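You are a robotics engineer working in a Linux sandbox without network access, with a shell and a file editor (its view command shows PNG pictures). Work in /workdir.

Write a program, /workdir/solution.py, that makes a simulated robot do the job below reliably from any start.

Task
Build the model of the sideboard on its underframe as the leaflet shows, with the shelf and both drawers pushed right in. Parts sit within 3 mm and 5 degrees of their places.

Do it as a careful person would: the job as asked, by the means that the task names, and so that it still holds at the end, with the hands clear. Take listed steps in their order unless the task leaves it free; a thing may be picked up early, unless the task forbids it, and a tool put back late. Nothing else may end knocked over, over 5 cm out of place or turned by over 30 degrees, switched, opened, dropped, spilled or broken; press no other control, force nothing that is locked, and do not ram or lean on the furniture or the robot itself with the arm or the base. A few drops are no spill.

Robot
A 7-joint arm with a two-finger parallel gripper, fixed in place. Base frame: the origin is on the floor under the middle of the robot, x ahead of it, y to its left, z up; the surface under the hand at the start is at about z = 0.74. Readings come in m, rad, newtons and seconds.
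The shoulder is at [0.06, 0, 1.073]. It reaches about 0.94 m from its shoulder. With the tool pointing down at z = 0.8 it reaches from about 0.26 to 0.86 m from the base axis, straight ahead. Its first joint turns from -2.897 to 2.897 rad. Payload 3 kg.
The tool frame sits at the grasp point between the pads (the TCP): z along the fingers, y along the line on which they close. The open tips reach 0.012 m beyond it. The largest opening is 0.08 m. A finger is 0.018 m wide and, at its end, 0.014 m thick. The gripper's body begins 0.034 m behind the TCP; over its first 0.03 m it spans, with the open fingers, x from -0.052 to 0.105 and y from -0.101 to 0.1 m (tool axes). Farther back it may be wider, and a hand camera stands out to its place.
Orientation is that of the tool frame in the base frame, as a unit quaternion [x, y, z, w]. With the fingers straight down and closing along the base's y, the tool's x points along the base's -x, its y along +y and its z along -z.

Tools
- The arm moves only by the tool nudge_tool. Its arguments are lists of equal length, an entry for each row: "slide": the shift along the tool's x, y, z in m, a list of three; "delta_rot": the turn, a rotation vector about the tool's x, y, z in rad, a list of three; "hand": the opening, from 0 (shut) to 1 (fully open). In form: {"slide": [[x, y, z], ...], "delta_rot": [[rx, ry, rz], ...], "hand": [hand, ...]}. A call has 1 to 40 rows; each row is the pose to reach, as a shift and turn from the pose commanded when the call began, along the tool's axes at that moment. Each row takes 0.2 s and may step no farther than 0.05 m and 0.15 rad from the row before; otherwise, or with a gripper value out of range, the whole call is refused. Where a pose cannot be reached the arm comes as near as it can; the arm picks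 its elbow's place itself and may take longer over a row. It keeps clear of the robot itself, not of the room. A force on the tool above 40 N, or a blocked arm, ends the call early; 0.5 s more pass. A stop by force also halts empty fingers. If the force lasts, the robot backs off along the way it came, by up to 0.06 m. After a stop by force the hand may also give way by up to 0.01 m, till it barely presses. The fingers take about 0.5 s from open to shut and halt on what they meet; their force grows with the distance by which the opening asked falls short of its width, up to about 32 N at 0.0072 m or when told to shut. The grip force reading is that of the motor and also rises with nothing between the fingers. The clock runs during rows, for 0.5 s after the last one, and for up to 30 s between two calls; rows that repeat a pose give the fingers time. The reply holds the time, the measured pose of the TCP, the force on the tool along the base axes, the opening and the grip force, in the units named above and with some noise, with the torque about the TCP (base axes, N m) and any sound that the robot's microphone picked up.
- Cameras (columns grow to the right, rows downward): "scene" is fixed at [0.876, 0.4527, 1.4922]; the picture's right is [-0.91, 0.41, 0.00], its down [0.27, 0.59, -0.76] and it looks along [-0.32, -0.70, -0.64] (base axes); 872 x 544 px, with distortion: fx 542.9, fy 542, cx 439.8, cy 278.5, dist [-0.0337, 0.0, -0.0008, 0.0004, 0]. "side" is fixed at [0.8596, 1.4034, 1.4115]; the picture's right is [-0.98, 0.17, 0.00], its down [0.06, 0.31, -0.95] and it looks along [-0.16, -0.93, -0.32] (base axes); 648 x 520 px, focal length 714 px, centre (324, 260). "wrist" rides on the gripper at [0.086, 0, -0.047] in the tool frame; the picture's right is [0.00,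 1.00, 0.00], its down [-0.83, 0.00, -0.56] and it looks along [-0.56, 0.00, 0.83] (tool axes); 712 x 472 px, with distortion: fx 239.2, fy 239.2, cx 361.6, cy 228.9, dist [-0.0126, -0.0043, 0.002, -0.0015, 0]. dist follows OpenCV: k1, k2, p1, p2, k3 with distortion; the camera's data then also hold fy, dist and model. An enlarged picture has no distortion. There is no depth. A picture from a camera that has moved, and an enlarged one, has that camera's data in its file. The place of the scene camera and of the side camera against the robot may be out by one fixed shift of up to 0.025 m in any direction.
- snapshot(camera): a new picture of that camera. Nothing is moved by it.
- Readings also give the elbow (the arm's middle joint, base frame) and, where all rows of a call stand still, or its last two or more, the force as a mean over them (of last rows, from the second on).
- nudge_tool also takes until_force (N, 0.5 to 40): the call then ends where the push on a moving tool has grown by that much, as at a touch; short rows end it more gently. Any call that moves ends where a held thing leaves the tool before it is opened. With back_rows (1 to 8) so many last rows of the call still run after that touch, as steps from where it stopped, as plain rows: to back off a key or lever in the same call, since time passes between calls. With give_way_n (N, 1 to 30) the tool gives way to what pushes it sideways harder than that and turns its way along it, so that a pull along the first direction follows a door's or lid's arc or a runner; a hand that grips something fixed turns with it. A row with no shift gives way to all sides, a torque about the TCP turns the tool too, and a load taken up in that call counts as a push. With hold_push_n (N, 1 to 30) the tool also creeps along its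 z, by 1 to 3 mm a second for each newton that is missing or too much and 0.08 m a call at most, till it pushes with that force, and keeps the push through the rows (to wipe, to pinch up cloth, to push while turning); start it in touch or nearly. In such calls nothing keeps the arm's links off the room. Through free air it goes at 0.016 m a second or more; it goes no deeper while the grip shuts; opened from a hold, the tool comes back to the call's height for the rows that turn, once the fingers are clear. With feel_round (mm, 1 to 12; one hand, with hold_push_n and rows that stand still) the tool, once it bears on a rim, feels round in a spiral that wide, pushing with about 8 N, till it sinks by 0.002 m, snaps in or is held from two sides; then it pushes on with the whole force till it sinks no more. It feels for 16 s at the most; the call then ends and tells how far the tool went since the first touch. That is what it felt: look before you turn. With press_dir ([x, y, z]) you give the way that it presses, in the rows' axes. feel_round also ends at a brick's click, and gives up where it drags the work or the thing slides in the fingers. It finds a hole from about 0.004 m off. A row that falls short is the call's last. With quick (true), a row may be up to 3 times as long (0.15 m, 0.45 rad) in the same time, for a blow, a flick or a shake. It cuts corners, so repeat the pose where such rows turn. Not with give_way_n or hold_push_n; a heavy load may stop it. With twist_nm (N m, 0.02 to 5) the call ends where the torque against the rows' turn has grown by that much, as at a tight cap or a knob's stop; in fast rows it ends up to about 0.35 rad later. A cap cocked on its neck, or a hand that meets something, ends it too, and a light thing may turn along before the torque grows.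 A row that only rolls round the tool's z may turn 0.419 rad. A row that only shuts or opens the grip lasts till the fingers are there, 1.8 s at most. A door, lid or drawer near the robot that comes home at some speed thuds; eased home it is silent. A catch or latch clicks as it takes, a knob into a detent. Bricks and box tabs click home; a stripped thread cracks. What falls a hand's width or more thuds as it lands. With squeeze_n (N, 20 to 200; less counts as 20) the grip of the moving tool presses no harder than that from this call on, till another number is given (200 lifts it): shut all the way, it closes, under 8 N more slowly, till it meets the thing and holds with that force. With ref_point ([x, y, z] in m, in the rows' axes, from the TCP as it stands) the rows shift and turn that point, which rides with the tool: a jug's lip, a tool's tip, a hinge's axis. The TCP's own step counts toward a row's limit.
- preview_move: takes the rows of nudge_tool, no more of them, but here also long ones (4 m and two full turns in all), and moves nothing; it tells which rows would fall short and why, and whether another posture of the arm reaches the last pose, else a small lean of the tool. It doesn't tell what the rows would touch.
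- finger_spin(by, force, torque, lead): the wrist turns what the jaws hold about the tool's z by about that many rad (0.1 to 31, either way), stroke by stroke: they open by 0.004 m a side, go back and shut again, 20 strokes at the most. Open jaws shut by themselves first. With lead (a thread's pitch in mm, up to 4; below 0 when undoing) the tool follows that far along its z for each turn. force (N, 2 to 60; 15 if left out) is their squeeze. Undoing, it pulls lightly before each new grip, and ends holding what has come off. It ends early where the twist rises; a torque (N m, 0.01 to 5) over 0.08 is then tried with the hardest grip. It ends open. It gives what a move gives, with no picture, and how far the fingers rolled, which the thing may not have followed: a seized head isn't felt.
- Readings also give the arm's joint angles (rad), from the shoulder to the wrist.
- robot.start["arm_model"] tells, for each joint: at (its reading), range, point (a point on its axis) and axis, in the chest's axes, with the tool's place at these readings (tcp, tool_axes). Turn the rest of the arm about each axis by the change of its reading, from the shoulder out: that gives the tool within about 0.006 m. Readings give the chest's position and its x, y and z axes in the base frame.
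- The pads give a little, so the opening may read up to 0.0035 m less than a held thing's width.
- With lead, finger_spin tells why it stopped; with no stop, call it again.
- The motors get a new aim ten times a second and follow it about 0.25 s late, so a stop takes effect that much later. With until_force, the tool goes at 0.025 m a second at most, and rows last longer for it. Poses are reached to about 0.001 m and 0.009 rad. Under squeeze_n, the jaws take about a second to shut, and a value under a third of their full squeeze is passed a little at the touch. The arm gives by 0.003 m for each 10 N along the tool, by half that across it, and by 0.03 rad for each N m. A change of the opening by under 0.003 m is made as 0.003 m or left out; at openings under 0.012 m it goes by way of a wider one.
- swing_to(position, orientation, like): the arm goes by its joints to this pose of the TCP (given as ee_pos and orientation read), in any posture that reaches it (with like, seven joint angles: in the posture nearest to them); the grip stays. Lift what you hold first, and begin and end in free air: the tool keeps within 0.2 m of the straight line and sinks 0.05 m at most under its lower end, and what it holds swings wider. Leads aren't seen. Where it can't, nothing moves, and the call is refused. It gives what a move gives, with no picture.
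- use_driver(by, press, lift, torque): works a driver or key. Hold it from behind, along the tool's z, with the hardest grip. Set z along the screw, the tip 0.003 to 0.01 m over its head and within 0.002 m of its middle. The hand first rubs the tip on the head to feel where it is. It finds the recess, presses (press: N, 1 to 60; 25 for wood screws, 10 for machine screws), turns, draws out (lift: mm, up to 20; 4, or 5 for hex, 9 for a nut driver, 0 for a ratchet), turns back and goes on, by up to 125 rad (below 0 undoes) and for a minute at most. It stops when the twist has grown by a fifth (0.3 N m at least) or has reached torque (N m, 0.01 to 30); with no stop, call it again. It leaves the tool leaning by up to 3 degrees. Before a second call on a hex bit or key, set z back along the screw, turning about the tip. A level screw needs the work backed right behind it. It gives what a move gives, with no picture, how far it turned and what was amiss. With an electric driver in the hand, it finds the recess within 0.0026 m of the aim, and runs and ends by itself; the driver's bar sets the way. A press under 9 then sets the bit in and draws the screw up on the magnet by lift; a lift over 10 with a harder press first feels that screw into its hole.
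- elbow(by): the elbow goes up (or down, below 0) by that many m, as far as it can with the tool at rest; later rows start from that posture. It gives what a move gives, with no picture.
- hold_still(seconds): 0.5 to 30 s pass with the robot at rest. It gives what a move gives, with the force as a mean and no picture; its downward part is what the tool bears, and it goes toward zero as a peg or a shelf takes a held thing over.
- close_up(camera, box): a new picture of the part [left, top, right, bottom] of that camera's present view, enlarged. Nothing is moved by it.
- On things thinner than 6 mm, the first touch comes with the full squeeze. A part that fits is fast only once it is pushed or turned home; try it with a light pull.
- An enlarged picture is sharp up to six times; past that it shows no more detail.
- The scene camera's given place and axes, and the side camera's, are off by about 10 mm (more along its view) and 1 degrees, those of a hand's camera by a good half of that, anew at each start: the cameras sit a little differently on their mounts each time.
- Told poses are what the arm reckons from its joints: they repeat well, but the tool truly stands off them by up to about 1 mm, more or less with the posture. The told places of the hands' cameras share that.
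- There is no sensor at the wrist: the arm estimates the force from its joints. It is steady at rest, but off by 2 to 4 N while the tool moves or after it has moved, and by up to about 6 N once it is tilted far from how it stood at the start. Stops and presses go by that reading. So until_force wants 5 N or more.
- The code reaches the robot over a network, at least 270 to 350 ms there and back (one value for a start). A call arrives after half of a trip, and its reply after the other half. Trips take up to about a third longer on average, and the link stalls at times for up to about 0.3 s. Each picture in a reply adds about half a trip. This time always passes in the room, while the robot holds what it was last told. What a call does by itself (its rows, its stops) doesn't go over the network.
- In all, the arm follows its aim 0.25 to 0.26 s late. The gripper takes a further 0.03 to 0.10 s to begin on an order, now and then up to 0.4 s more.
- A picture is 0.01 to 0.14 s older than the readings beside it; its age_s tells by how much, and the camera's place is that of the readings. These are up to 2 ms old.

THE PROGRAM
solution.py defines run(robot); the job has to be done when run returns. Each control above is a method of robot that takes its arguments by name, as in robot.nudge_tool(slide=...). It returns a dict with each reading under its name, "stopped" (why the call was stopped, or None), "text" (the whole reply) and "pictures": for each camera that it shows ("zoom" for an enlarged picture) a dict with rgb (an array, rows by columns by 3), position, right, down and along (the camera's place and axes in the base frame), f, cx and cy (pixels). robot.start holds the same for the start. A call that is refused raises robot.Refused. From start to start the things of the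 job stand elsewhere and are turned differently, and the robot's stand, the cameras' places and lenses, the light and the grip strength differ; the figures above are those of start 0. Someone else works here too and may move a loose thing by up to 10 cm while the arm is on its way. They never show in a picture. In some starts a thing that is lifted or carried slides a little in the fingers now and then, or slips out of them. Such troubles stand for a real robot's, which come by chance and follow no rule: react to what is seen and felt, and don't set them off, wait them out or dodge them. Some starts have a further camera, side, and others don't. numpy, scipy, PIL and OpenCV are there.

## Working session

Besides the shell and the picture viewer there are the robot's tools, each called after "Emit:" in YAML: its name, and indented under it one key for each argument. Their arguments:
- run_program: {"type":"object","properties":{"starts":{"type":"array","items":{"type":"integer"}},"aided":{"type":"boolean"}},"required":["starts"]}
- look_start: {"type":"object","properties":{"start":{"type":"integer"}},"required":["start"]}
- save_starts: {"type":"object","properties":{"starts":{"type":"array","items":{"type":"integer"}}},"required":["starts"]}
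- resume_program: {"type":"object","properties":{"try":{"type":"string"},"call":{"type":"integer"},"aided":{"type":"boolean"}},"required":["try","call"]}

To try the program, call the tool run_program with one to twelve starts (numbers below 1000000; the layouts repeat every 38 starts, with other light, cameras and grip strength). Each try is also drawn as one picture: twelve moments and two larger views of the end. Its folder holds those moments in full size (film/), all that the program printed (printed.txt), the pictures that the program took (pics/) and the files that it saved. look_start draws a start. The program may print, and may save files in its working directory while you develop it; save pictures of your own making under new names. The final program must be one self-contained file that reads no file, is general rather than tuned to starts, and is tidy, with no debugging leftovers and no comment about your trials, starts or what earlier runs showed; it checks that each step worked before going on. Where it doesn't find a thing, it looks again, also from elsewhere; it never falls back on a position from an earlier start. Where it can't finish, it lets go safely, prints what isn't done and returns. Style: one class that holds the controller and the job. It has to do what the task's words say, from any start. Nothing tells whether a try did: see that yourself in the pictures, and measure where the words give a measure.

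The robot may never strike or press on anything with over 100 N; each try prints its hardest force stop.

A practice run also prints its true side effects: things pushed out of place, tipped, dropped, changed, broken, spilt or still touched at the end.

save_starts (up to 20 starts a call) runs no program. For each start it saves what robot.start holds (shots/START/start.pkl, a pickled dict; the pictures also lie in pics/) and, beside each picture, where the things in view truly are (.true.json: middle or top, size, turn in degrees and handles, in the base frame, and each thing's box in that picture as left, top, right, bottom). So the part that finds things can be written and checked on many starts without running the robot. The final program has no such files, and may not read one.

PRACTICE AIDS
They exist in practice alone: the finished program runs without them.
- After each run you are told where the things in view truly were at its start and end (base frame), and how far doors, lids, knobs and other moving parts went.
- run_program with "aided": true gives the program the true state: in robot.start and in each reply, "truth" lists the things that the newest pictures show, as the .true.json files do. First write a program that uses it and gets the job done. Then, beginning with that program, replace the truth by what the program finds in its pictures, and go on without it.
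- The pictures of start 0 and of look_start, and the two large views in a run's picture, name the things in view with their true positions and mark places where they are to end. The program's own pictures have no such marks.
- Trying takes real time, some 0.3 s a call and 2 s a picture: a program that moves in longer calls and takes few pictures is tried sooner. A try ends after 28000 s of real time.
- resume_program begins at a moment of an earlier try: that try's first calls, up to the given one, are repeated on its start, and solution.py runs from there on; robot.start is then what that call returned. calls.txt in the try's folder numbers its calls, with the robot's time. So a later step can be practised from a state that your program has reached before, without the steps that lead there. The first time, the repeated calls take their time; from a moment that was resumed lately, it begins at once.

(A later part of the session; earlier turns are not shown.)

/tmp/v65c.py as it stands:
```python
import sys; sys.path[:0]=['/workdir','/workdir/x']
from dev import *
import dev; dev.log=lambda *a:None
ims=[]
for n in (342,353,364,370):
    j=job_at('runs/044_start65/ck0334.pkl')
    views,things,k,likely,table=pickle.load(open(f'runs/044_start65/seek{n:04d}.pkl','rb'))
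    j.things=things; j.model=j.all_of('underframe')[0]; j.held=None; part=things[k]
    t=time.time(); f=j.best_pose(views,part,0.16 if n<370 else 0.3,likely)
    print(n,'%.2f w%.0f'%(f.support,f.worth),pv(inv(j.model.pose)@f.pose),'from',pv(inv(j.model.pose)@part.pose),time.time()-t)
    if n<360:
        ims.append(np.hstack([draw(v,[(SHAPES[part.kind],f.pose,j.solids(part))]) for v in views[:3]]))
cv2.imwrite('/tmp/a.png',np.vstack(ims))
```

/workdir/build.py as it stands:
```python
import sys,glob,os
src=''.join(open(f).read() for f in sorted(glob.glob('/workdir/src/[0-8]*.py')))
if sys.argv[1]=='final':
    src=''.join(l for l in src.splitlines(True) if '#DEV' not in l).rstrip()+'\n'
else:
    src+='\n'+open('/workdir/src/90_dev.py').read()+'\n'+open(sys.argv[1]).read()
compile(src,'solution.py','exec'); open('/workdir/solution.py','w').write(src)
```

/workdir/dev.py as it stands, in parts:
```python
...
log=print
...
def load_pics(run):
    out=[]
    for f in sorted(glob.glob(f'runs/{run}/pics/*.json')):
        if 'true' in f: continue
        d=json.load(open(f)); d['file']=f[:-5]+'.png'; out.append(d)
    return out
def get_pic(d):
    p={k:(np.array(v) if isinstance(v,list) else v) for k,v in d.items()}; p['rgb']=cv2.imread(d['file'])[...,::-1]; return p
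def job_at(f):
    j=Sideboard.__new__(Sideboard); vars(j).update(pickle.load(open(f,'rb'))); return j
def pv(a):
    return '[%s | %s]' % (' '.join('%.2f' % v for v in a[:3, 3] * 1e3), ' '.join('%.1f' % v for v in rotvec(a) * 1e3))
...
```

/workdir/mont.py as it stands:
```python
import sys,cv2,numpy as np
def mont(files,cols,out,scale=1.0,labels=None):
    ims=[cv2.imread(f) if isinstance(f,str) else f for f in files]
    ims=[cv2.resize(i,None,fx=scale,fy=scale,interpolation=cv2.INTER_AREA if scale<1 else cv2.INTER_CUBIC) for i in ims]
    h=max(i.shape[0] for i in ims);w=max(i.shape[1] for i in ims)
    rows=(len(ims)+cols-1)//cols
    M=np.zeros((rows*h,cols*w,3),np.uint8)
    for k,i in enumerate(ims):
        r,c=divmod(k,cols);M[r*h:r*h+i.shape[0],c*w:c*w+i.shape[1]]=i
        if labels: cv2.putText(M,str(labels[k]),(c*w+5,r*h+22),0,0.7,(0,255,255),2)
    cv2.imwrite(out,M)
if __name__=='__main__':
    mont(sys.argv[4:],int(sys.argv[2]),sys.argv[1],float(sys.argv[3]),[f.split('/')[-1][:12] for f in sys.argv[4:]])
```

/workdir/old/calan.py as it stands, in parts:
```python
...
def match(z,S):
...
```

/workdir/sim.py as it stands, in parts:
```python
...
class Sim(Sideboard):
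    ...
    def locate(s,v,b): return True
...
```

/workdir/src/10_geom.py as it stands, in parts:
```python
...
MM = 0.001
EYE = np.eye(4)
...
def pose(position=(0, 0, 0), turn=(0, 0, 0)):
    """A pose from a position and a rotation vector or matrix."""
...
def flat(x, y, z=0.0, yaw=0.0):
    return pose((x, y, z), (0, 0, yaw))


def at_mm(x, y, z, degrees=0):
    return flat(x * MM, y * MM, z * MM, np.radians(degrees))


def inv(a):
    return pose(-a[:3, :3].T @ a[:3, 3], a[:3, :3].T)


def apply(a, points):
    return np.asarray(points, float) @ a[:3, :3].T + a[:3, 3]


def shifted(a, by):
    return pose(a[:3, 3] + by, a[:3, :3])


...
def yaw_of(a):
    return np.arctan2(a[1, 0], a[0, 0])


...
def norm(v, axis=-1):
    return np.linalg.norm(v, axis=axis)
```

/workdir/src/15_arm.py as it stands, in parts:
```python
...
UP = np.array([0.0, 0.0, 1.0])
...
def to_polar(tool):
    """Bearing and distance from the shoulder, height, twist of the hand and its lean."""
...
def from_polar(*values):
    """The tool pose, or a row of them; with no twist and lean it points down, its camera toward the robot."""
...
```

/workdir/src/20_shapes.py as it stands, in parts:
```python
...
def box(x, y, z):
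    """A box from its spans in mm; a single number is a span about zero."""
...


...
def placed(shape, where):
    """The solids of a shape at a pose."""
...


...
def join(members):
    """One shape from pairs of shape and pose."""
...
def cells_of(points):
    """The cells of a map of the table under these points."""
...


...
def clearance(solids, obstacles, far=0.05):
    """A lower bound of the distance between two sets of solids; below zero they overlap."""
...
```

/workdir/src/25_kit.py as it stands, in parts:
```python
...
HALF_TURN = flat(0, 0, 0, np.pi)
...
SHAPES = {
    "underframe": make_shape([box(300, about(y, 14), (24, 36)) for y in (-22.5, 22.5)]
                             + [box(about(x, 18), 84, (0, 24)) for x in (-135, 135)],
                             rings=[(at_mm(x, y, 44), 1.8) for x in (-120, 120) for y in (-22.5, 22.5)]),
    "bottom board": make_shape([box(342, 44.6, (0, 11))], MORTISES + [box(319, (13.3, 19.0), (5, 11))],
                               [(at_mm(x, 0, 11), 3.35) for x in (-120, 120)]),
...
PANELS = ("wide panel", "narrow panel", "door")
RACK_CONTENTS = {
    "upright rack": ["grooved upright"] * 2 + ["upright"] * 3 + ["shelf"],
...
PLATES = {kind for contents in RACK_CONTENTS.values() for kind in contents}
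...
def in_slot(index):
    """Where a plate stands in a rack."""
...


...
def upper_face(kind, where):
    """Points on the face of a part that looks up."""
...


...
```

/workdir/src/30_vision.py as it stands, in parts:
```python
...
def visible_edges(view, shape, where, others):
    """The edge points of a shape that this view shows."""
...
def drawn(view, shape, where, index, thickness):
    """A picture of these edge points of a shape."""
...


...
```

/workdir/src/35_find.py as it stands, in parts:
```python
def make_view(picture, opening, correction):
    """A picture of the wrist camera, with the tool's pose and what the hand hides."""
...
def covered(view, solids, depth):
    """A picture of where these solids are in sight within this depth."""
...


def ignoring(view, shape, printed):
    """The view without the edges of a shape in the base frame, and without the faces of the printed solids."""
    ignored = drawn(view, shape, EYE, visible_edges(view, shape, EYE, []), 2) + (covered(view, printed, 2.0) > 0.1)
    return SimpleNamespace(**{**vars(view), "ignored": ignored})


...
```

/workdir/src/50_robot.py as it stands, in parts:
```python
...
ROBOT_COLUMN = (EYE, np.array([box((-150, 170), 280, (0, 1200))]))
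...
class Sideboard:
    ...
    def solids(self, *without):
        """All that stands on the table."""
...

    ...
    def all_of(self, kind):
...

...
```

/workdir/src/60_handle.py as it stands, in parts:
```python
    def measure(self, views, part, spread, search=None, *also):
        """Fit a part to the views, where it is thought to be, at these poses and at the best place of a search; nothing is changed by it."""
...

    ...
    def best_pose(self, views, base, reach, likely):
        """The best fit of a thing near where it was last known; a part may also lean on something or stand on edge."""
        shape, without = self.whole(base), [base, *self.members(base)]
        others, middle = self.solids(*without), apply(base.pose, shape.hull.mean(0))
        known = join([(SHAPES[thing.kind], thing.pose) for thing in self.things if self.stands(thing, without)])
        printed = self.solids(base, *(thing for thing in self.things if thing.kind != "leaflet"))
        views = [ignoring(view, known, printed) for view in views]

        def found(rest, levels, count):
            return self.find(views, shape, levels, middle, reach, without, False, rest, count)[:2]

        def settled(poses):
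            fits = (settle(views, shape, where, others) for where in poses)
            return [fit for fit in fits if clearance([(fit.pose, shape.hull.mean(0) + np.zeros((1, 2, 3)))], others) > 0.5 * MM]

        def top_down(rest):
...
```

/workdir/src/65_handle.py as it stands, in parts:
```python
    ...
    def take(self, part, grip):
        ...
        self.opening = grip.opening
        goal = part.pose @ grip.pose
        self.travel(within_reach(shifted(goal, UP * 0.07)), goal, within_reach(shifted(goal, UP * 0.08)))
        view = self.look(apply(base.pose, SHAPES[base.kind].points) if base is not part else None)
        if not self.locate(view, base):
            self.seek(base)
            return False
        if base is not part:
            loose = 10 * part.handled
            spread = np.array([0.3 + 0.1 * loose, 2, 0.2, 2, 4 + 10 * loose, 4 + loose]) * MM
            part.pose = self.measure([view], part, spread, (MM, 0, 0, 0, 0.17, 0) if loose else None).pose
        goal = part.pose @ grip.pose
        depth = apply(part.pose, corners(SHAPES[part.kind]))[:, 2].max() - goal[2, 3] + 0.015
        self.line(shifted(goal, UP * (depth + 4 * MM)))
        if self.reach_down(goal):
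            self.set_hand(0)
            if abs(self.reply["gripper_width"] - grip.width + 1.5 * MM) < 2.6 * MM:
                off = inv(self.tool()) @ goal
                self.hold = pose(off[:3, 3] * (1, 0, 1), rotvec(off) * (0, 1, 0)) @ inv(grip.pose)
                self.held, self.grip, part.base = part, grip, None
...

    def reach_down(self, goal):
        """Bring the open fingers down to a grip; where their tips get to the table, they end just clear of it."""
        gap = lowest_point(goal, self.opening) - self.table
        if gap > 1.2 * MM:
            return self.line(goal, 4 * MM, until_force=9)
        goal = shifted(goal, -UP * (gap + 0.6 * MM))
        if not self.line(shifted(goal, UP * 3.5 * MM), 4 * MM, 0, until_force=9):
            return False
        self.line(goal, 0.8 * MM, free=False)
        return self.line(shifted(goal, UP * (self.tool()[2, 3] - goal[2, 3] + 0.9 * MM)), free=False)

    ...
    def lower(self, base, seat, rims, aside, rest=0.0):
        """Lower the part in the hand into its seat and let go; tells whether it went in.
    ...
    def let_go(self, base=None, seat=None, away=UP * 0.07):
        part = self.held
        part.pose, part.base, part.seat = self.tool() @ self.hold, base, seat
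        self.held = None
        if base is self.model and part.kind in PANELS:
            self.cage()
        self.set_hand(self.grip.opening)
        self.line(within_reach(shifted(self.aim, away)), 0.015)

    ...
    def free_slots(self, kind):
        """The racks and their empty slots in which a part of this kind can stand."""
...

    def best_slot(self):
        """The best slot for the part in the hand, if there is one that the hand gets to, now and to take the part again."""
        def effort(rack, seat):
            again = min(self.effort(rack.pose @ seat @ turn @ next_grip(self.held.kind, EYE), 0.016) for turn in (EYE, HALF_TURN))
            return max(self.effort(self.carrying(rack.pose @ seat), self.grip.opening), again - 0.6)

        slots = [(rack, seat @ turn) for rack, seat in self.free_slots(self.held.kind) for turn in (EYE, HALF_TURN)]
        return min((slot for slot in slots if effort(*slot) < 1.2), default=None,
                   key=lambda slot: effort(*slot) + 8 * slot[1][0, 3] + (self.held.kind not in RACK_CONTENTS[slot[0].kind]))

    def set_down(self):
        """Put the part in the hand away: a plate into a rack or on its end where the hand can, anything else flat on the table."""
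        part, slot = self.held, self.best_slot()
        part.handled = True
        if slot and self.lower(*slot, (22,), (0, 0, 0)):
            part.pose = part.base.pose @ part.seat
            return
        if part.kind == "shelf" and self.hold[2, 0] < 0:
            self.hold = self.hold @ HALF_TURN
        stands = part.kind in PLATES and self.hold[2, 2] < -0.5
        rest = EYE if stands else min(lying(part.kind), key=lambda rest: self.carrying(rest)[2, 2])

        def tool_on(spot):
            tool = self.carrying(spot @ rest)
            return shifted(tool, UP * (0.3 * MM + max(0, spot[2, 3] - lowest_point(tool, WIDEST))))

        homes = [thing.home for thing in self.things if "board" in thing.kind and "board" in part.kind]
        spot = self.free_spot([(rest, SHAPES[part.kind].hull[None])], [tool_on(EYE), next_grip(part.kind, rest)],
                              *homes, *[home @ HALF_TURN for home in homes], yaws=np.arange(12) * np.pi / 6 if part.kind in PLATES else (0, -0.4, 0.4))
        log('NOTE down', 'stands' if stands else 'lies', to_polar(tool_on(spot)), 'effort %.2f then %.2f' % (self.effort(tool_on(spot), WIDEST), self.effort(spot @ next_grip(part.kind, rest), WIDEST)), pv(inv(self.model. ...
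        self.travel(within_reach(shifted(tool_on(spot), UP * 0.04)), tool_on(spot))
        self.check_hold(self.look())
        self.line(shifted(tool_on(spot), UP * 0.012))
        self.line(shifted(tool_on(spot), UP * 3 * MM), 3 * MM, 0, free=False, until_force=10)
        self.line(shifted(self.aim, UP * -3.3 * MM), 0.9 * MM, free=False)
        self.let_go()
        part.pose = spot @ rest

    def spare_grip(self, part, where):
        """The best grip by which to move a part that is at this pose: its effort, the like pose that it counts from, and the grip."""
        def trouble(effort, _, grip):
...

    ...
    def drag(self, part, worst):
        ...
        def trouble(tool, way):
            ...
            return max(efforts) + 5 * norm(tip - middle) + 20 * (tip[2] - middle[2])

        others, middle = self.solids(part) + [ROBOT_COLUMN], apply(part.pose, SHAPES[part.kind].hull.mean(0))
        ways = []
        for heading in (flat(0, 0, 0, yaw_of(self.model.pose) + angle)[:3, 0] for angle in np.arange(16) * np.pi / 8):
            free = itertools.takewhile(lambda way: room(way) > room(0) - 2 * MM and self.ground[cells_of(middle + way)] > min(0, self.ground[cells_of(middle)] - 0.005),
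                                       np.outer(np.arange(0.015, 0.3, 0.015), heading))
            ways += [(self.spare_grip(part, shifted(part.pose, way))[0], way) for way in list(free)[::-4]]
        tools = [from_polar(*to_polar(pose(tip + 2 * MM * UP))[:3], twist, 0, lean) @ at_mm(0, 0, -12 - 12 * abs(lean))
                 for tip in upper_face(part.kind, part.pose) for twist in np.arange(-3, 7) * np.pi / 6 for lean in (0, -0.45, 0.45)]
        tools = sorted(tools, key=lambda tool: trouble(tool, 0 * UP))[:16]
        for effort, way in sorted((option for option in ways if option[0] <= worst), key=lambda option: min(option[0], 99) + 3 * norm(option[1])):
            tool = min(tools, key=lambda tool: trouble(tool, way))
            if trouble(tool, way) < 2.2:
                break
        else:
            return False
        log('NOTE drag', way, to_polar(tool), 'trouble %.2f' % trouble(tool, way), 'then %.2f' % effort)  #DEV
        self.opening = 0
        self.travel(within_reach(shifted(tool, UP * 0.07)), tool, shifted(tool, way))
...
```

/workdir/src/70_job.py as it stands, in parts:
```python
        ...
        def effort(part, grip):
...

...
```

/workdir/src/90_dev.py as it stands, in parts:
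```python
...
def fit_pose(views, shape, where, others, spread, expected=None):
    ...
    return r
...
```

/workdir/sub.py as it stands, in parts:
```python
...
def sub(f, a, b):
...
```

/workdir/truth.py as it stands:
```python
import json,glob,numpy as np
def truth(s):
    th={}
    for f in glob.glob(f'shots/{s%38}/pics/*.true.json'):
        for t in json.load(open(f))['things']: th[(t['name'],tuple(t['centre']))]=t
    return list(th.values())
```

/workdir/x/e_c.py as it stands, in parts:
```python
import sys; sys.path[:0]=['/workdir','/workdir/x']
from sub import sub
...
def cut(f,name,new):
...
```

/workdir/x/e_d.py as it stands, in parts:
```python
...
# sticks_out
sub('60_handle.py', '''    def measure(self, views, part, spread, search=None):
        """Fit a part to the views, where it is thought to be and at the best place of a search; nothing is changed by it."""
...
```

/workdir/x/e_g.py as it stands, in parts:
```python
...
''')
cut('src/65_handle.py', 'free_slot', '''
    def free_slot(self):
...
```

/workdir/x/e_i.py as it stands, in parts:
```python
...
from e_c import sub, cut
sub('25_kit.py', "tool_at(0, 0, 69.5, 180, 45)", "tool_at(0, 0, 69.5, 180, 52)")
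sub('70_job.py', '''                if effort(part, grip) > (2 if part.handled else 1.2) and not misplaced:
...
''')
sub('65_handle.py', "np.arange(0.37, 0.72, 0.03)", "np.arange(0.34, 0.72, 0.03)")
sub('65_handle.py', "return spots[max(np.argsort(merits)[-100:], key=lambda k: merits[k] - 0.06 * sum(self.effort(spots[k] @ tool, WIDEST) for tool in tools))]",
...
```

```bash
cd /workdir; cat x/from_ck.py; cat > /tmp/e1.py <<'E'
import sys; sys.path[:0]=['/workdir','/workdir/x']
from e_c import sub, cut
sub('65_handle.py','''            loose = 10 * part.handled
            spread = np.array([0.3 + 0.1 * loose, 2, 0.2, 2, 4 + 10 * loose, 4 + loose]) * MM
            part.pose = self.measure([view], part, spread, (MM, 0, 0, 0, 0.17, 0) if loose else None).pose
''','''            part.pose = self.place_in_slot(view, part)
''')
sub('65_handle.py','''    def reach_down(self, goal):''','''    def place_in_slot(self, view, part):
        """Where a part stands in its slot; one that has been put back there may lean, and may stand anywhere along it."""
        if not part.handled:
            return self.measure([view], part, np.array([0.3, 2, 0.2, 2, 4, 4]) * MM).pose
        spread = np.array([1.3, 12, 0.2, 2, 104, 14]) * MM
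        where = self.measure([view], part, spread, (MM, 0, 0, 0, 0.17, 0)).pose
        return self.measure([view], part, spread, None, *[where @ at_mm(0, y, 0) for y in range(-40, 41, 8)], where).pose

    def reach_down(self, goal):''')
sub('65_handle.py','''        slots = [(rack, seat @ turn) for rack, seat in self.free_slots(self.held.kind) for turn in (EYE, HALF_TURN)]
''','''        slots = [(rack, seat @ turn) for rack, seat in self.free_slots(self.held.kind) for turn in (EYE, HALF_TURN) if self.hold[2, 2] < -0.5]
''')
sub('65_handle.py','''        if slot and self.lower(*slot, (22,), (0, 0, 0)):
            part.pose = part.base.pose @ part.seat
            return
''','''        with suppress(Stuck):
            if slot and self.lower(*slot, (22,), (0, 0, 0)):
                part.pose = part.base.pose @ part.seat
                return
''')
sub('65_handle.py','''        tools = [from_polar(*to_polar(pose(tip + 2 * MM * UP))[:3], twist, 0, lean) @ at_mm(0, 0, -12 - 12 * abs(lean))
                 for tip in upper_face(part.kind, part.pose) for twist in np.arange(-3, 7) * np.pi / 6 for lean in (0, -0.45, 0.45)]
        tools = sorted(tools, key=lambda tool: trouble(tool, 0 * UP))[:16]
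''','''        tools = [from_polar(*to_polar(pose(tip + 2 * MM * UP))[:3], twist, *lean) @ at_mm(0, 0, -12 - 12 * norm(lean))
                 for tip in upper_face(part.kind, part.pose) for twist in np.arange(-6, 13) * np.pi / 12
                 for lean in ((0, 0), (0, -0.45), (0, 0.45), (-0.4, 0), (0.4, 0))]
        tools = sorted(tools, key=lambda tool: trouble(tool, 0 * UP))[:40]
''')
sub('60_handle.py','''        printed = self.solids(base, *(thing for thing in self.things if thing.kind != "leaflet"))
        views = [ignoring(view, known, printed) for view in views]
''','''        misleading = self.solids(base, *(thing for thing in self.things if thing.kind != "leaflet"))
        if base.kind in PLATES:
            misleading += [(thing.pose, PANEL_TOP) for thing in self.things if thing.kind in PANELS and thing.base and thing is not base]
        views = [ignoring(view, known, misleading) for view in views]
''')
sub('35_find.py','''def ignoring(view, shape, printed):
    """The view without the edges of a shape in the base frame, and without the faces of the printed solids."""
    ignored = drawn(view, shape, EYE, visible_edges(view, shape, EYE, []), 2) + (covered(view, printed, 2.0) > 0.1)''','''def ignoring(view, shape, solids):
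    """The view without the edges of a shape in the base frame, and without all that these solids cover."""
    ignored = drawn(view, shape, EYE, visible_edges(view, shape, EYE, []), 2) + (covered(view, solids, 2.0) > 0.1)''')
sub('25_kit.py','''RACK_CONTENTS = {''','''# Where the top edge of a standing panel may be, as it can lean a little.
PANEL_TOP = np.array([box(12, 76, (90, 94))])
RACK_CONTENTS = {''')
E
python3 /tmp/e1.py; grep -n "def norm\|^norm" -A3 src/10_geom.py; cat sim.py | head -90
```

```text
# dry run from a checkpoint: from_ck.py file steps-verbose
exec(open('sim.py').read().split("if __name__")[0])
j0=job_at(sys.argv[1]); layout=lambda n:j0
for t in j0.things: t.faint=False
simulate(0,[int(a) for a in sys.argv[2:]],quiet=False)
59:def norm(v, axis=-1):
60-    return np.linalg.norm(v, axis=axis)
61-
# kinematic dry run of the whole job with perfect vision
exec(open('dev.py').read())
import os
def layout(s):
    for f in sorted(glob.glob('runs/0[2-9]*_start*/log.txt'),reverse=True):
        r=f.split('/')[1]
        if int(r[:3])>25 and int(r.split('start')[1])%38==s and 'surveyed real' in open(f).read():
            return ck_of(r,'surveyed')
    if os.path.exists(f'v/things{s}.pkl'):
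        j=ck_of('026_start0' if os.path.exists('runs/026_start0') else '026_start1','surveyed'); j.things=pickle.load(open(f'v/things{s}.pkl','rb'))
        for t in j.things: t.eased=None
        j.model=j.all_of('underframe')[0]
        if j.model.pose[:3,1]@(j.model.pose[:3,3]-SHOULDER)<0: j.model.pose=j.model.pose@HALF_TURN
        j.ground=depth_map(np.vstack([apply(t.pose,corners(SHAPES[t.kind]))[:,:2] for t in j.things if t.kind!='leaflet']))
        return j
class Refused(Exception): pass
search_pose=lambda v,s,w,*a: w
class Mock:
    Refused=Refused
    def __init__(s,job,q): s.j=job; s.q=np.array([q],float); s.cmd=job.tool(); s.w=0.08; s.rows=0; s.sw=0; s.notes=[]; s.trace=[]; s.grab=None
    def reply(s,T):
        return {'ee_pos':list(T[:3,3]-s.j.offset),'orientation':list(Rotation.from_matrix(T[:3,:3]).as_quat()),'joint angles':list(s.q[0]),'gripper_width':s.w,'stopped':None,'force':[0,0,0],'time':0}
    def nudge_tool(s,slide,delta_rot,hand,**o):
        j=s.j; base=j.aim; prev=EYE; worst=(1,0); room=(1,0)
        s.w=max(hand[-1]*.08, s.grab.width-.0015) if s.grab and hand[-1]==0 else hand[-1]*.08
        if hand[-1]>0 and not j.held and not j.taking: s.grab=None
        obs=j.solids(*j.ignore) if j.travelling else None
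        for a,b in zip(slide,delta_rot):
            st=pose(a,b); d=inv(prev)@st; prev=st
            assert norm(d[:3,3])<=0.05 and norm(rotvec(d))<=0.15,(d,j.done)
            T=base@st; s.q=follow(j.arm,s.q,T)[0]; s.rows+=1
            pl,_,P,A=arm_at(j.arm,s.q); m=np.minimum(s.q-j.arm.ends[0],j.arm.ends[1]-s.q)[0]
            bar=norm(np.stack([P[0,5],P[0,6],(P[0,6]+pl[0])/2])[:,None]-(SHOULDER+np.array([[-.1],[0],[.1]])*A[0,1])).min()
            if m.min()<0.05: s.note('lim q%d'%(m.argmin()+1),m.min())
            if bar<0.17: s.note('bar',bar)
            bul=norm(P[0,5]+.08*A[0,5]-.1*A[0,4]-SHOULDER-np.array([[-.05],[0],[.05]])*A[0,1]).min()
            if bul<0.165: s.note('BULGE',bul)
            if norm(P[0,3,:2]-MAST)<0.12: s.note('mast',norm(P[0,3,:2]-MAST))
            if norm(pl[0]-T[:3,3])>0.002: s.note('reach',-norm(pl[0]-T[:3,3]))
            if obs is not None:
                c=clearance([(T,hand_boxes(s.w))]+(placed(SHAPES[j.held.kind],T@j.hold) if j.held else []),obs)
                if c<0.008: s.note('room',c)
            elif not j.held or 1:
                c=clearance([(T,hand_boxes(s.w)[6:])],j.solids()+[(flat(0,0,j.table),np.array([box(3000,3000,(-100,0))]))])
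                if c<0.002: s.note('HAND',c)
            s.trace.append((j.done,T,j.held and (j.held.kind,T@j.hold)))
        if j.verbose and j.done in j.verbose: print(j.done,j.where,len(slide),'polar',to_polar(T),'q',s.q[0],file=sys.stderr)
        return s.reply(T)
    def note(s,what,v):
        k=(s.j.done,what,s.j.where)
        for n in s.notes:
            if n[0]==k: n[1]=min(n[1],v); return
        s.notes.append([k,v])
    def swing_to(s,position,orientation,like):
        s.q=np.array([like]); s.sw+=1
        if s.j.verbose and s.j.done in s.j.verbose: print('   swivel',s.q[0],file=sys.stderr)
        T=pose(np.add(position,s.j.offset),Rotation.from_quat(orientation).as_matrix()); s.q=follow(s.j.arm,s.q,T)[0]
        return s.reply(T)
class Sim(Sideboard):
    travelling=False; ignore=(); taking=False; where=''
    def survey(s): pass
    def look(s,points=None): return SimpleNamespace(hand=[],tool=s.tool())
    def locate(s,v,b): return True
    def measure(s,views,thing,*a,**k): return SimpleNamespace(pose=thing.pose,support=1,worth=100,count=100)
    def measure_hold(s,v,*a,**k): pass
    def ck(s,l=''): pass
    def ext(s,*a): pass
    def shove(s,*a): return 0
    def seek(s,*a): pass
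    def drag(s,*a): s.near.append("DRAG"); return super().drag(*a)
    def travel(s,*a):
        s.travelling=True; s.where='T>'+sys._getframe(1).f_code.co_name; super().travel(*a); s.travelling=False
    def send(s,rows,free=True,**o):
        if not s.travelling:
            f=sys._getframe(1)
            while f.f_code.co_name in('line','set_hand','steady','enter'): f=f.f_back
            s.where=f.f_code.co_name
        return super().send(rows,free,**o)
    def take(s,part,grip):
        s.robot.grab=grip; s.taking=True; r=super().take(part,grip); s.taking=False; return r
    def bring_near(s,part):
        s.near.append(part.kind); return super().bring_near(part)
def simulate(n,verbose=(),quiet=True):
    global log
    j0=layout(n)
    if j0 is None: return None
    j=Sim.__new__(Sim); vars(j).update(vars(j0)); j.near=[]; j.verbose=verbose
    if not hasattr(j,'arm'): j.arm=make_arm(pickle.load(open('shots/0/start.pkl','rb')))
    for t in j.things: t.handled=False; t.faint=False; t.home=t.pose
    if j.ground.shape[-1]==2: j.ground=depth_map(j.ground[:,0])
```

```bash
cd /workdir; cat > /tmp/e2.py <<'E'
import sys; sys.path[:0]=['/workdir','/workdir/x']
from e_c import sub, cut
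sub('65_handle.py',''' for turn in (EYE, HALF_TURN) if self.hold[2, 2] < -0.5]
''',''' for turn in (EYE, HALF_TURN)]
''')
sub('65_handle.py','''        part, slot = self.held, self.best_slot()
        part.handled = True
''','''        part = self.held
        part.handled, stands = True, part.kind in PLATES and self.hold[2, 2] < -0.5
        slot = stands and self.best_slot()
''')
sub('65_handle.py','''        stands = part.kind in PLATES and self.hold[2, 2] < -0.5
        rest = EYE''','''        rest = EYE''')
E
python3 /tmp/e2.py; sed -n 90,120p sim.py; cat > /tmp/v65d.py <<'E'
import sys; sys.path[:0]=['/workdir','/workdir/x']
from dev import *
import dev; dev.log=lambda *a:None
import re
def looks(run):
    out=[];fs=[d for d in load_pics(run) if '/000_' not in d['file']]
    for l in open(f'runs/{run}/log.txt'):
        m=re.match(r'\s*(\d+) look',l)
        if m: out.append(int(m.group(1)))
    return dict(zip(out,fs))
L=looks('044_start65')
j=job_at('runs/044_start65/ck0301.pkl')
part=[p for p in j.all_of('wide panel') if p.base is not j.model][0]; rack=part.base
v=make_view(get_pic(L[323]),0.014,j.correction)
part.seat=in_slot(2); part.pose=rack.pose@part.seat; part.handled=True
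print(j.locate(v,rack)); t=time.time()
print(pv(inv(part.pose)@j.place_in_slot(v,part)),time.time()-t)
# every first take from a rack, treated as if handled
for run in ('044_start65','044_start48','040_start58'):
    L=looks(run); lines=open(f'runs/{run}/log.txt').read().split('\n')
    for i,l in enumerate(lines):
        if l.startswith('CK') and ('done' in l) and i+2<len(lines) and lines[i+2].startswith('MOUNT'):
            kind=' '.join(lines[i+2].split(' effort')[0].split()[1:])
            if kind not in PLATES: continue
            k=next(k for k in range(i,len(lines)) if re.match(r'\s*\d+ look',lines[k]))
            if any('NOTE' in x for x in lines[i:k]): continue
            j=job_at(f'runs/{run}/ck{int(l.split()[1]):04d}.pkl'); v=make_view(get_pic(L[int(lines[k].split()[0])]),0.014 if kind!='shelf' else .08,j.correction)
            part=min((p for p in j.all_of(kind) if p.base is not j.model),key=lambda p:norm((p.pose-v.tool)[:2,3]))
            if not part.base or not j.locate(v,part.base): continue
            part.handled=False; a=j.place_in_slot(v,part); part.handled=True; b=j.place_in_slot(v,part)
            print(run,kind,pv(inv(a)@b),flush=True)
E
python3 /tmp/v65d.py & python3 /tmp/v65c.py; wait
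```

```text
    if j.ground.shape[-1]==2: j.ground=depth_map(j.ground[:,0])
    j.failed_grips=[]; j.aim=j.tool(); j.robot=Mock(j,j.reply['joint angles'])
    costs=[]
    def qlog(*a):
        if a[0].startswith('     plan cost'):
            if a[1:]==(0,0): costs.append([j.done,j.where,1e9])
            costs[-1][2]=min(costs[-1][2],float(a[0].split()[-1]))
        if 'unwind' in a[0]: j.near.append('UNWIND')
    log=qlog if quiet else print
    t=time.time()
    import io,contextlib
    with contextlib.redirect_stdout(io.StringIO() if quiet else sys.stdout) as out: j.build()
    print(n,'done',j.done,'rows',j.robot.rows,'swivels',j.robot.sw,'t %.0f'%(time.time()-t),j.near,out.getvalue()[:70].strip() if quiet and j.done<18 else '',' '.join('%d:%s@%s=%.3f'%(*k,v) for k,v in j.robot.notes),'COSTS',' '.join('%d%s=%.0f'%tuple(c) for c in costs if c[2]>25),'R %.2f'%to_polar(j.model.pose)[1],flush=True)
    return j
if __name__=='__main__':
    for n in (map(int,sys.argv[1].split(',')) if len(sys.argv)>1 else range(38)): simulate(n,[int(a) for a in sys.argv[2:]])
True
[-0.17 31.01 -0.02 | 0.0 0.3 -0.7] 1.0478463172912598
044_start65 grooved upright [-0.24 -0.01 -0.01 | -0.0 2.2 -1.2]
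044_start65 grooved upright [-0.06 0.00 -0.00 | 0.0 0.6 0.1]
044_start65 upright [-0.02 -0.00 -0.01 | 0.0 0.1 0.3]
044_start65 upright [0.08 0.00 -0.00 | 0.0 -0.9 0.2]
044_start65 upright [0.03 0.00 -0.00 | 0.0 -0.5 0.5]
044_start65 wide panel [0.08 0.00 -0.00 | 0.0 -0.9 0.1]
044_start65 narrow panel [0.01 0.00 0.00 | 0.0 -0.1 -0.2]
044_start65 narrow panel [-0.31 -0.07 -0.01 | -0.4 3.4 -1.4]
044_start48 grooved upright [0.00 0.00 0.02 | 0.1 -0.2 -0.8]
044_start48 grooved upright [-0.00 -0.00 0.01 | 0.0 -0.0 -0.2]
044_start48 upright [-0.00 0.00 -0.01 | 0.0 0.0 0.5]
044_start48 upright [-0.02 -0.00 0.01 | -0.0 0.3 -0.8]
044_start48 upright [-0.01 0.01 -0.02 | -0.0 0.4 -0.2]
044_start48 wide panel [-0.02 0.00 0.00 | 0.0 0.2 0.1]
044_start48 narrow panel [-0.29 -4.62 0.01 | -2.2 2.4 5.7]
044_start48 narrow panel [-0.23 -4.91 0.01 | -0.1 2.4 4.3]
044_start48 wide panel [-0.21 -6.96 0.02 | 0.0 1.4 4.5]
044_start48 door [0.01 0.00 -0.00 | 0.0 -0.1 -0.2]
044_start48 door [-0.02 0.00 0.00 | -0.0 0.2 -0.0]
044_start48 shelf [0.04 -0.00 0.00 | 0.0 -0.5 -0.1]
040_start58 grooved upright [-0.00 -0.00 0.00 | -0.0 0.0 0.0]
040_start58 grooved upright [0.14 0.03 -0.01 | 0.2 -1.4 -0.3]
040_start58 upright [0.01 -0.00 0.00 | 0.0 -0.1 -0.1]
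040_start58 upright [0.00 -0.00 0.00 | 0.0 -0.0 0.1]
040_start58 upright [0.00 -0.00 0.00 | -0.0 -0.0 0.0]
040_start58 wide panel [0.73 -0.01 -0.00 | -0.0 -7.8 0.2]
040_start58 narrow panel [0.03 0.00 -0.00 | 0.0 -0.4 -0.3]
040_start58 narrow panel [0.01 0.00 0.00 | 0.0 -0.1 -0.2]
040_start58 door [0.51 -0.01 -0.00 | -0.0 -5.6 -0.3]
040_start58 door [0.04 -0.00 -0.00 | -0.0 -0.5 -0.8]
040_start58 shelf [-0.02 -0.00 0.00 | 0.0 0.3 -0.4]
342 0.95 w286 [218.57 74.87 2.42 | -2146.4 139.2 2147.5] from [120.95 38.34 134.77 | -3.1 -3.7 1571.5] 18.08806276321411
353 0.73 w180 [-39.55 -21.08 49.91 | -417.8 413.0 1518.4] from [-59.12 67.18 39.02 | -40.0 57.7 1571.2] 18.268216848373413
364 0.53 w120 [97.95 162.45 1.35 | 1081.1 -1250.8 1097.9] from [-38.89 101.00 39.24 | 2.7 -16.0 1562.2] 16.00853180885315
370 0.83 w533 [218.59 74.65 2.59 | -102.5 -1567.6 -114.6] from [-38.89 101.00 39.24 | 2.7 -16.0 1562.2] 1.546980381011963
```

```bash
cd /workdir; cat > /tmp/e3.py <<'E'
import sys; sys.path[:0]=['/workdir','/workdir/x']
from e_c import sub, cut
cut('src/65_handle.py','place_in_slot','''    def place_in_slot(self, view, part):
        """Where a part stands in its slot; one that has been put back there may lean, and may stand anywhere along it."""
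        if not part.handled:
            return self.measure([view], part, np.array([0.3, 2, 0.2, 2, 4, 4]) * MM).pose
        spread = np.array([1.3, 2, 0.2, 2, 104, 14]) * MM
        near = self.measure([view], part, spread, (MM, 0, 0, 0, 0.17, 0))
        far = max((fit_pose([view], SHAPES[part.kind], near.pose @ at_mm(0, y, 0), self.solids(part), spread) for y in range(-42, 43, 3)),
                  key=lambda fit: fit.worth)
        log('     SLOT %.0f %.0f' % (near.worth, far.worth), pv(inv(near.pose) @ far.pose))  #DEV
        return (far if far.worth > 1.4 * max(near.worth, 100) else near).pose

''')
E
python3 /tmp/e3.py; grep -n "def place_in_slot" -B3 -A16 src/65_handle.py; sed -i 's/import dev; dev.log=lambda \*a:None/import dev; dev.log=lambda *a: print(*a,end=" ") if "SLOT" in a[0] else None/' /tmp/v65d.py; python3 /tmp/v65d.py & python3 x/from_ck.py /tmp/j65.pkl | grep -v "plan cost" | cut -c1-200 | head -40; wait
```

```text
40-        self.line(within_reach(shifted(self.aim, UP * 0.05)))
41-        return False
42-
43:    def place_in_slot(self, view, part):
44-        """Where a part stands in its slot; one that has been put back there may lean, and may stand anywhere along it."""
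45-        if not part.handled:
46-            return self.measure([view], part, np.array([0.3, 2, 0.2, 2, 4, 4]) * MM).pose
47-        spread = np.array([1.3, 2, 0.2, 2, 104, 14]) * MM
48-        near = self.measure([view], part, spread, (MM, 0, 0, 0, 0.17, 0))
49-        far = max((fit_pose([view], SHAPES[part.kind], near.pose @ at_mm(0, y, 0), self.solids(part), spread) for y in range(-42, 43, 3)),
50-                  key=lambda fit: fit.worth)
51-        log('     SLOT %.0f %.0f' % (near.worth, far.worth), pv(inv(near.pose) @ far.pose))  #DEV
52-        return (far if far.worth > 1.4 * max(near.worth, 100) else near).pose
53-
54-    def reach_down(self, goal):
55-        """Bring the open fingers down to a grip; where their tips get to the table, they end just clear of it."""
56-        gap = lowest_point(goal, self.opening) - self.table
57-        if gap > 1.2 * MM:
58-            return self.line(goal, 4 * MM, until_force=9)
59-        goal = shifted(goal, -UP * (gap + 0.6 * MM))
True
     SLOT 237 670 [0.08 31.67 0.05 | -0.0 -1.0 0.3] [-0.16 33.78 0.02 | -0.2 0.2 -0.8] 0.20733165740966797
     SLOT 659 646 [-0.16 -0.08 -0.14 | -0.0 1.5 -0.6] 044_start65 grooved upright [-0.24 -0.01 -0.01 | -0.0 2.3 -1.2]
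     SLOT 522 524 [-0.05 -0.05 0.03 | -0.4 0.7 -0.3] 044_start65 grooved upright [0.19 -0.00 0.00 | -0.0 -2.0 -0.1]
     SLOT 539 546 [0.02 -0.01 0.05 | 0.2 -0.2 -0.2] 044_start65 upright [-0.04 0.00 -0.01 | -0.0 0.2 0.6]
     SLOT 598 594 [0.01 0.01 0.06 | 0.5 -0.1 -0.1] 044_start65 upright [0.09 0.00 -0.00 | 0.0 -1.0 0.2]
     SLOT 539 537 [-0.00 0.04 -0.04 | 0.2 -0.0 0.1] 044_start65 upright [0.03 0.00 -0.00 | -0.0 -0.5 0.5]
     SLOT 559 558 [0.00 -0.05 -0.02 | -0.5 -0.0 -0.0] 044_start65 wide panel [0.08 0.00 -0.00 | 0.0 -0.9 0.1]
     SLOT 562 563 [0.00 -0.04 -0.02 | -0.4 -0.0 -0.0] 044_start65 narrow panel [0.01 0.00 0.00 | 0.0 -0.1 -0.2]
     SLOT 530 532 [-0.04 -0.11 -0.03 | -0.8 0.4 -0.2] 044_start65 narrow panel [-0.37 -0.07 -0.01 | -0.4 3.9 -1.9]
     SLOT 566 541 [0.00 -0.11 0.18 | -0.5 -0.4 -1.3] 044_start48 grooved upright [0.00 -0.01 0.01 | 0.0 -0.0 -0.6]
     SLOT 658 447 [0.01 -0.06 0.01 | -0.7 -3.1 -7.2] 044_start48 grooved upright [-0.00 -0.00 0.00 | 0.0 -0.0 -0.2]
STEP 10 back panel
MOUNT wide panel effort 49.25 polar [ 0.6   0.75  0.74  0.44 -1.41 -0.67]
NOTE near effort 14.80 [-9.80 0.00 76.00 | 0.0 1570.8 0.0] [ 0.53  0.78  0.75 -1.06  0.01  0.  ]
Stopped: the hand has no room to take the wide panel. Not done: back panel, door, door, back top board, front top board, shelf, lower drawer, upper drawer.
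0 done 10 rows 15 swivels 0 t 4 ['wide panel', 'DRAG']   COSTS  R 0.61
     SLOT 476 487 [-0.00 -0.06 -0.05 | -0.8 0.1 -0.0] 044_start48 upright [-0.00 0.00 -0.00 | 0.0 -0.1 0.5]
     SLOT 430 437 [-0.01 -1.05 0.10 | -1.4 0.3 -0.2] 044_start48 upright [-0.02 -0.00 0.01 | -0.0 0.3 -0.8]
     SLOT 448 433 [0.00 -0.10 0.05 | -0.8 -0.1 -0.0] 044_start48 upright [-0.02 -0.02 0.02 | -0.2 -5.7 -7.4]
     SLOT 669 671 [-0.09 -2.41 -0.02 | -0.4 0.7 2.3] 044_start48 wide panel [-0.02 0.00 0.00 | 0.0 0.2 0.1]
     SLOT 610 575 [-0.02 0.19 -0.02 | 1.8 0.2 0.3] 044_start48 narrow panel [0.00 0.00 0.00 | 0.0 -0.0 -0.4]
     SLOT 502 557 [-0.07 -1.89 -0.03 | 0.6 0.8 -0.2] 044_start48 narrow panel [0.01 -0.00 0.00 | -0.0 -0.1 0.2]
     SLOT 476 540 [-0.14 -4.09 -0.03 | -0.2 0.9 2.8] 044_start48 wide panel [0.00 0.11 0.01 | 0.7 -0.0 -0.1]
     SLOT 589 578 [0.00 -0.06 -0.03 | -0.6 -0.0 -0.0] 044_start48 door [0.01 0.00 0.00 | 0.0 -0.1 -0.2]
     SLOT 647 648 [-0.00 -0.03 0.02 | -0.5 0.0 -0.0] 044_start48 door [-0.02 0.00 0.00 | -0.0 0.2 -0.0]
     SLOT 730 729 [0.01 0.00 0.12 | 0.0 0.0 0.0] 044_start48 shelf [0.04 0.00 0.00 | 0.0 -0.5 -0.1]
     SLOT 637 637 [0.01 -0.11 -0.10 | -1.6 -0.0 -0.0] 040_start58 grooved upright [0.07 -0.00 0.00 | -0.0 -0.7 -0.1]
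     SLOT 506 469 [0.13 -0.09 -0.09 | -1.4 -1.5 -0.4] 040_start58 grooved upright [0.09 0.03 -0.01 | 0.2 -0.7 -0.2]
     SLOT 660 656 [-0.00 -0.15 -0.02 | -1.6 0.0 -0.0] 040_start58 upright [0.01 -0.00 0.00 | 0.0 -0.1 -0.1]
     SLOT 630 638 [-0.00 -0.07 -0.07 | -1.2 0.0 -0.0] 040_start58 upright [0.00 0.00 0.00 | 0.0 -0.0 0.1]
     SLOT 649 632 [0.00 -0.03 0.02 | -0.2 -0.0 -0.0] 040_start58 upright [0.00 -0.00 0.00 | -0.0 -0.0 0.0]
     SLOT 470 468 [0.04 -0.02 0.01 | -0.3 -0.4 0.1] 040_start58 wide panel [0.73 -0.01 -0.00 | -0.0 -7.8 0.2]
     SLOT 505 497 [-0.04 0.01 0.01 | 0.0 0.4 -0.1] 040_start58 narrow panel [0.07 0.00 -0.00 | 0.0 -0.9 -0.2]
     SLOT 490 472 [-0.05 -0.01 0.00 | -0.0 0.5 0.3] 040_start58 narrow panel [0.06 0.00 0.00 | -0.0 -0.5 -0.5]
     SLOT 468 477 [0.20 0.10 0.02 | 1.2 -2.1 0.3] 040_start58 door [0.32 -0.00 -0.00 | 0.0 -3.6 -0.7]
     SLOT 485 504 [-0.02 9.72 -0.00 | 0.1 0.2 1.1] 040_start58 door [0.04 0.00 -0.00 | 0.0 -0.5 -0.8]
     SLOT 638 661 [0.01 -0.00 0.14 | 0.0 -0.0 0.0] 040_start58 shelf [1.14 0.00 0.00 | -0.0 -14.1 -0.6]
```

```bash
cd /workdir; cat > /tmp/d65b.py <<'E'
import sys; sys.path[:0]=['/workdir','/workdir/x']
from dev import *
import dev; dev.log=lambda *a:None
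j=self=job_at('/tmp/j65.pkl'); part=[p for p in j.all_of('wide panel') if p.base is None][0]
middle=apply(part.pose,SHAPES[part.kind].hull.mean(0))
others=self.solids(part)+[ROBOT_COLUMN]
def room(way): return clearance(placed(SHAPES[part.kind], shifted(part.pose, way)), others, 0.002)
def trouble(tool, way):
    tip = apply(tool, (0, 0, 0.012))
    efforts = [self.effort(shifted(tool, way * share), 0, part) for share in np.linspace(0, 1, 1 + int(np.ceil(norm(way) / 0.05)))]
    return max(efforts) + 5 * norm(tip - middle) + 20 * (tip[2] - middle[2])
t=time.time()
tools = [from_polar(*to_polar(pose(tip + 2 * MM * UP))[:3], twist, *lean) @ at_mm(0, 0, -12 - 12 * norm(lean))
         for tip in upper_face(part.kind, part.pose) for twist in np.arange(-6, 13) * np.pi / 12
         for lean in ((0, 0), (0, -0.45), (0, 0.45), (-0.4, 0), (0.4, 0))]
tools = sorted(tools, key=lambda tool: trouble(tool, 0 * UP))[:40]
print(time.time()-t,[round(trouble(t,0*UP),1) for t in tools[:10]])
for a in range(32):
    heading=flat(0,0,0,yaw_of(j.model.pose)+a*np.pi/16)[:3,0]
    free=list(itertools.takewhile(lambda way: room(way) > room(0) - 2 * MM and self.ground[cells_of(middle + way)] > min(0, self.ground[cells_of(middle)] - 0.005), np.outer(np.arange(0.015, 0.3, 0.015), heading)))
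    if free: print(a*11.25,[(round(norm(w)*1e3),float(round(self.spare_grip(part, shifted(part.pose, w))[0],1)),float(round(min(trouble(t,w) for t in tools[:8]),1))) for w in free[::-2]])
E
python3 /tmp/d65b.py
```

```text
1.2166430950164795 [np.float64(0.4), np.float64(0.4), np.float64(1.8), np.float64(2.3), np.float64(2.7), np.float64(2.7), np.float64(2.8), np.float64(3.3), np.float64(3.6), np.float64(3.9)]
146.25 [(15, 14.8, 0.4)]
157.5 [(285, 14.6, 5.3), (255, 14.7, 7.1), (225, 14.7, 6.2), (195, 14.7, 4.8), (165, 14.8, 7.5), (135, 14.8, 6.2), (105, 14.9, 9.5), (75, 15.9, 9.4), (45, 16.2, 2.8), (15, 16.0, 0.4)]
168.75 [(285, 5.3, 13.7), (255, 8.3, 14.6), (225, 9.2, 14.2), (195, 12.1, 13.4), (165, 14.2, 14.9), (135, 17.1, 14.2), (105, 15.4, 13.3), (75, 15.3, 12.2), (45, 15.2, 2.7), (15, 15.0, 0.4)]
180.0 [(45, 12.1, 2.7), (15, 13.8, 0.4)]
191.25 [(15, 12.6, 1.1)]
202.5 [(15, 11.8, 2.5)]
326.25 [(90, 1.2, 10.9), (60, 4.8, 9.8), (30, 3.0, 2.7)]
337.5 [(90, 2.6, 4.1), (60, 1.7, 8.5), (30, 3.2, 3.3)]
348.75 [(15, 10.8, 2.0)]
```

```bash
cd /workdir; cat > /tmp/e4.py <<'E'
import sys; sys.path[:0]=['/workdir','/workdir/x']
from e_c import sub, cut
sub('65_handle.py','''        part = self.held
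        part.handled, stands = True, part.kind in PLATES and self.hold[2, 2] < -0.5
        slot = stands and self.best_slot()
''','''        part, slot = self.held, self.hold[2, 2] < -0.3 and self.best_slot()
        part.handled = True
''')
sub('65_handle.py','''        rest = EYE if stands''','''        stands = part.kind in PLATES and self.hold[2, 2] < -0.5
        rest = EYE if stands''')
E
python3 /tmp/e4.py; sed -n '/def set_down/,/def spare_grip/p' src/65_handle.py; python3 build.py x/full.py; cat x/full.py; python3 x/from_ck.py runs/044_start73/ck0079.pkl | tail -1
```

```text
    def set_down(self):
        """Put the part in the hand away: a plate into a rack or on its end where the hand can, anything else flat on the table."""
        part, slot = self.held, self.hold[2, 2] < -0.3 and self.best_slot()
        part.handled = True
        with suppress(Stuck):
            if slot and self.lower(*slot, (22,), (0, 0, 0)):
                part.pose = part.base.pose @ part.seat
                return
        if part.kind == "shelf" and self.hold[2, 0] < 0:
            self.hold = self.hold @ HALF_TURN
        stands = part.kind in PLATES and self.hold[2, 2] < -0.5
        rest = EYE if stands else min(lying(part.kind), key=lambda rest: self.carrying(rest)[2, 2])

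        def tool_on(spot):
            tool = self.carrying(spot @ rest)
            return shifted(tool, UP * (0.3 * MM + max(0, spot[2, 3] - lowest_point(tool, WIDEST))))

        homes = [thing.home for thing in self.things if "board" in thing.kind and "board" in part.kind]
        spot = self.free_spot([(rest, SHAPES[part.kind].hull[None])], [tool_on(EYE), next_grip(part.kind, rest)],
                              *homes, *[home @ HALF_TURN for home in homes], yaws=np.arange(12) * np.pi / 6 if part.kind in PLATES else (0, -0.4, 0.4))
        log('NOTE down', 'stands' if stands else 'lies', to_polar(tool_on(spot)), 'effort %.2f then %.2f' % (self.effort(tool_on(spot), WIDEST), self.effort(spot @ next_grip(part.kind, rest), WIDEST)), pv(inv(self.model.pose) @ spot))  #DEV
        self.travel(within_reach(shifted(tool_on(spot), UP * 0.04)), tool_on(spot))
        self.check_hold(self.look())
        self.line(shifted(tool_on(spot), UP * 0.012))
        self.line(shifted(tool_on(spot), UP * 3 * MM), 3 * MM, 0, free=False, until_force=10)
        self.line(shifted(self.aim, UP * -3.3 * MM), 0.9 * MM, free=False)
        self.let_go()
        part.pose = spot @ rest

    def spare_grip(self, part, where):
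def main(s):
    s.build()
    s.ext(s.model.pose[:3,3]+[0,0,0.08],0.22)
     plan cost 0.4 0 0
Traceback (most recent call last):
  File "/workdir/x/from_ck.py", line 5, in <module>
    simulate(0,[int(a) for a in sys.argv[2:]],quiet=False)
    ~~~~~~~~^^^^^^^^^^^^^^^^^^^^^^^^^^^^^^^^^^^^^^^^^^^^^^
  File "<string>", line 101, in simulate
  File "src", line 1953, in build
  File "src", line 1730, in fit_upright
  File "src", line 1691, in mount
  File "<string>", line 80, in take
  File "src", line 1385, in take
  File "src", line 1411, in place_in_slot
  File "src", line 1411, in <genexpr>
  File "src", line 680, in fit_pose
  File "src", line 599, in visible_edges
  File "src", line 555, in project
AttributeError: 'types.SimpleNamespace' object has no attribute 'pose'
```

Emit:
resume_program:
  try: "044_start73"
  call: 79

```text
start 73: the program ran to its end; ended at 768 s after 238 calls; force stops 0; side effects: model back on the floor; picture: runs/045_start73/film.png
truly, at the start (base frame, m): model underframe middle [0.539, -0.365, 0.762], turned -139.0 degrees; bottom board middle [0.58, -0.133, 0.746], turned -136.0 degrees; top board middle [0.537, -0.072, 0.746], turned -132.0 degrees; bottom board middle [0.328, -0.417, 0.746], turned 45.0 degrees; top board middle [0.217, -0.383, 0.746], turned -131.0 degrees; upright middle [0.849, -0.176, 0.801], turned 131.0 degrees; upright middle [0.872, -0.203, 0.801], turned 131.0 degrees; grooved upright middle [0.803, -0.124, 0.801], turned 131.0 degrees; grooved upright middle [0.826, -0.15, 0.801], turned 131.0 degrees; upright middle [0.895, -0.229, 0.801], turned 131.0 degrees; wide back panel middle [0.267, -0.687, 0.795], turned -124.0 degrees; narrow back panel middle [0.296, -0.707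, 0.795], turned -124.0 degrees; narrow back panel middle [0.325, -0.726, 0.795], turned -124.0 degrees; wide back panel middle [0.354, -0.746, 0.795], turned -124.0 degrees; striped model door middle [0.209, -0.648, 0.795], turned -124.0 degrees; striped model door middle [0.238, -0.668, 0.795], turned -124.0 degrees
truly, at the end (base frame, m): model underframe middle [0.54, -0.367, 0.762], turned -140.0 degrees; bottom board middle [0.525, -0.349, 0.781], turned -140.0 degrees; top board middle [0.537, -0.072, 0.746], turned -132.0 degrees; bottom board middle [0.554, -0.384, 0.781], turned 40.0 degrees; top board middle [0.217, -0.383, 0.746], turned -131.0 degrees; upright middle [0.599, -0.316, 0.83], turned 40.0 degrees; upright middle [0.663, -0.261, 0.83], turned 40.0 degrees; grooved upright middle [0.539, -0.367, 0.83], turned -140.0 degrees; grooved upright middle [0.48, -0.417, 0.83], turned 40.0 degrees; upright middle [0.415, -0.472, 0.83], turned 40.0 degrees; wide back panel middle [1.397, 0.042, 0.038], turned -78.0 degrees; narrow back panel middle [0.296, -0.707, 0.795], turned -124.0 degrees; narrow back panel middle [0.325, -0.726, 0.795], turned -124.0 degrees; wide back panel middle [0.354, -0.746, 0.795], turned -124.0 degrees; striped model door middle [0.209, -0.648, 0.795], turned -124.0 degrees; striped model door middle [0.238, -0.668, 0.795], turned -124.0 degrees
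Stopped: the wide panel was not found again. Not done: back panel, back panel, back panel, back panel, door, door, back top board, front top board, shelf, lower drawer, upper drawer.
```

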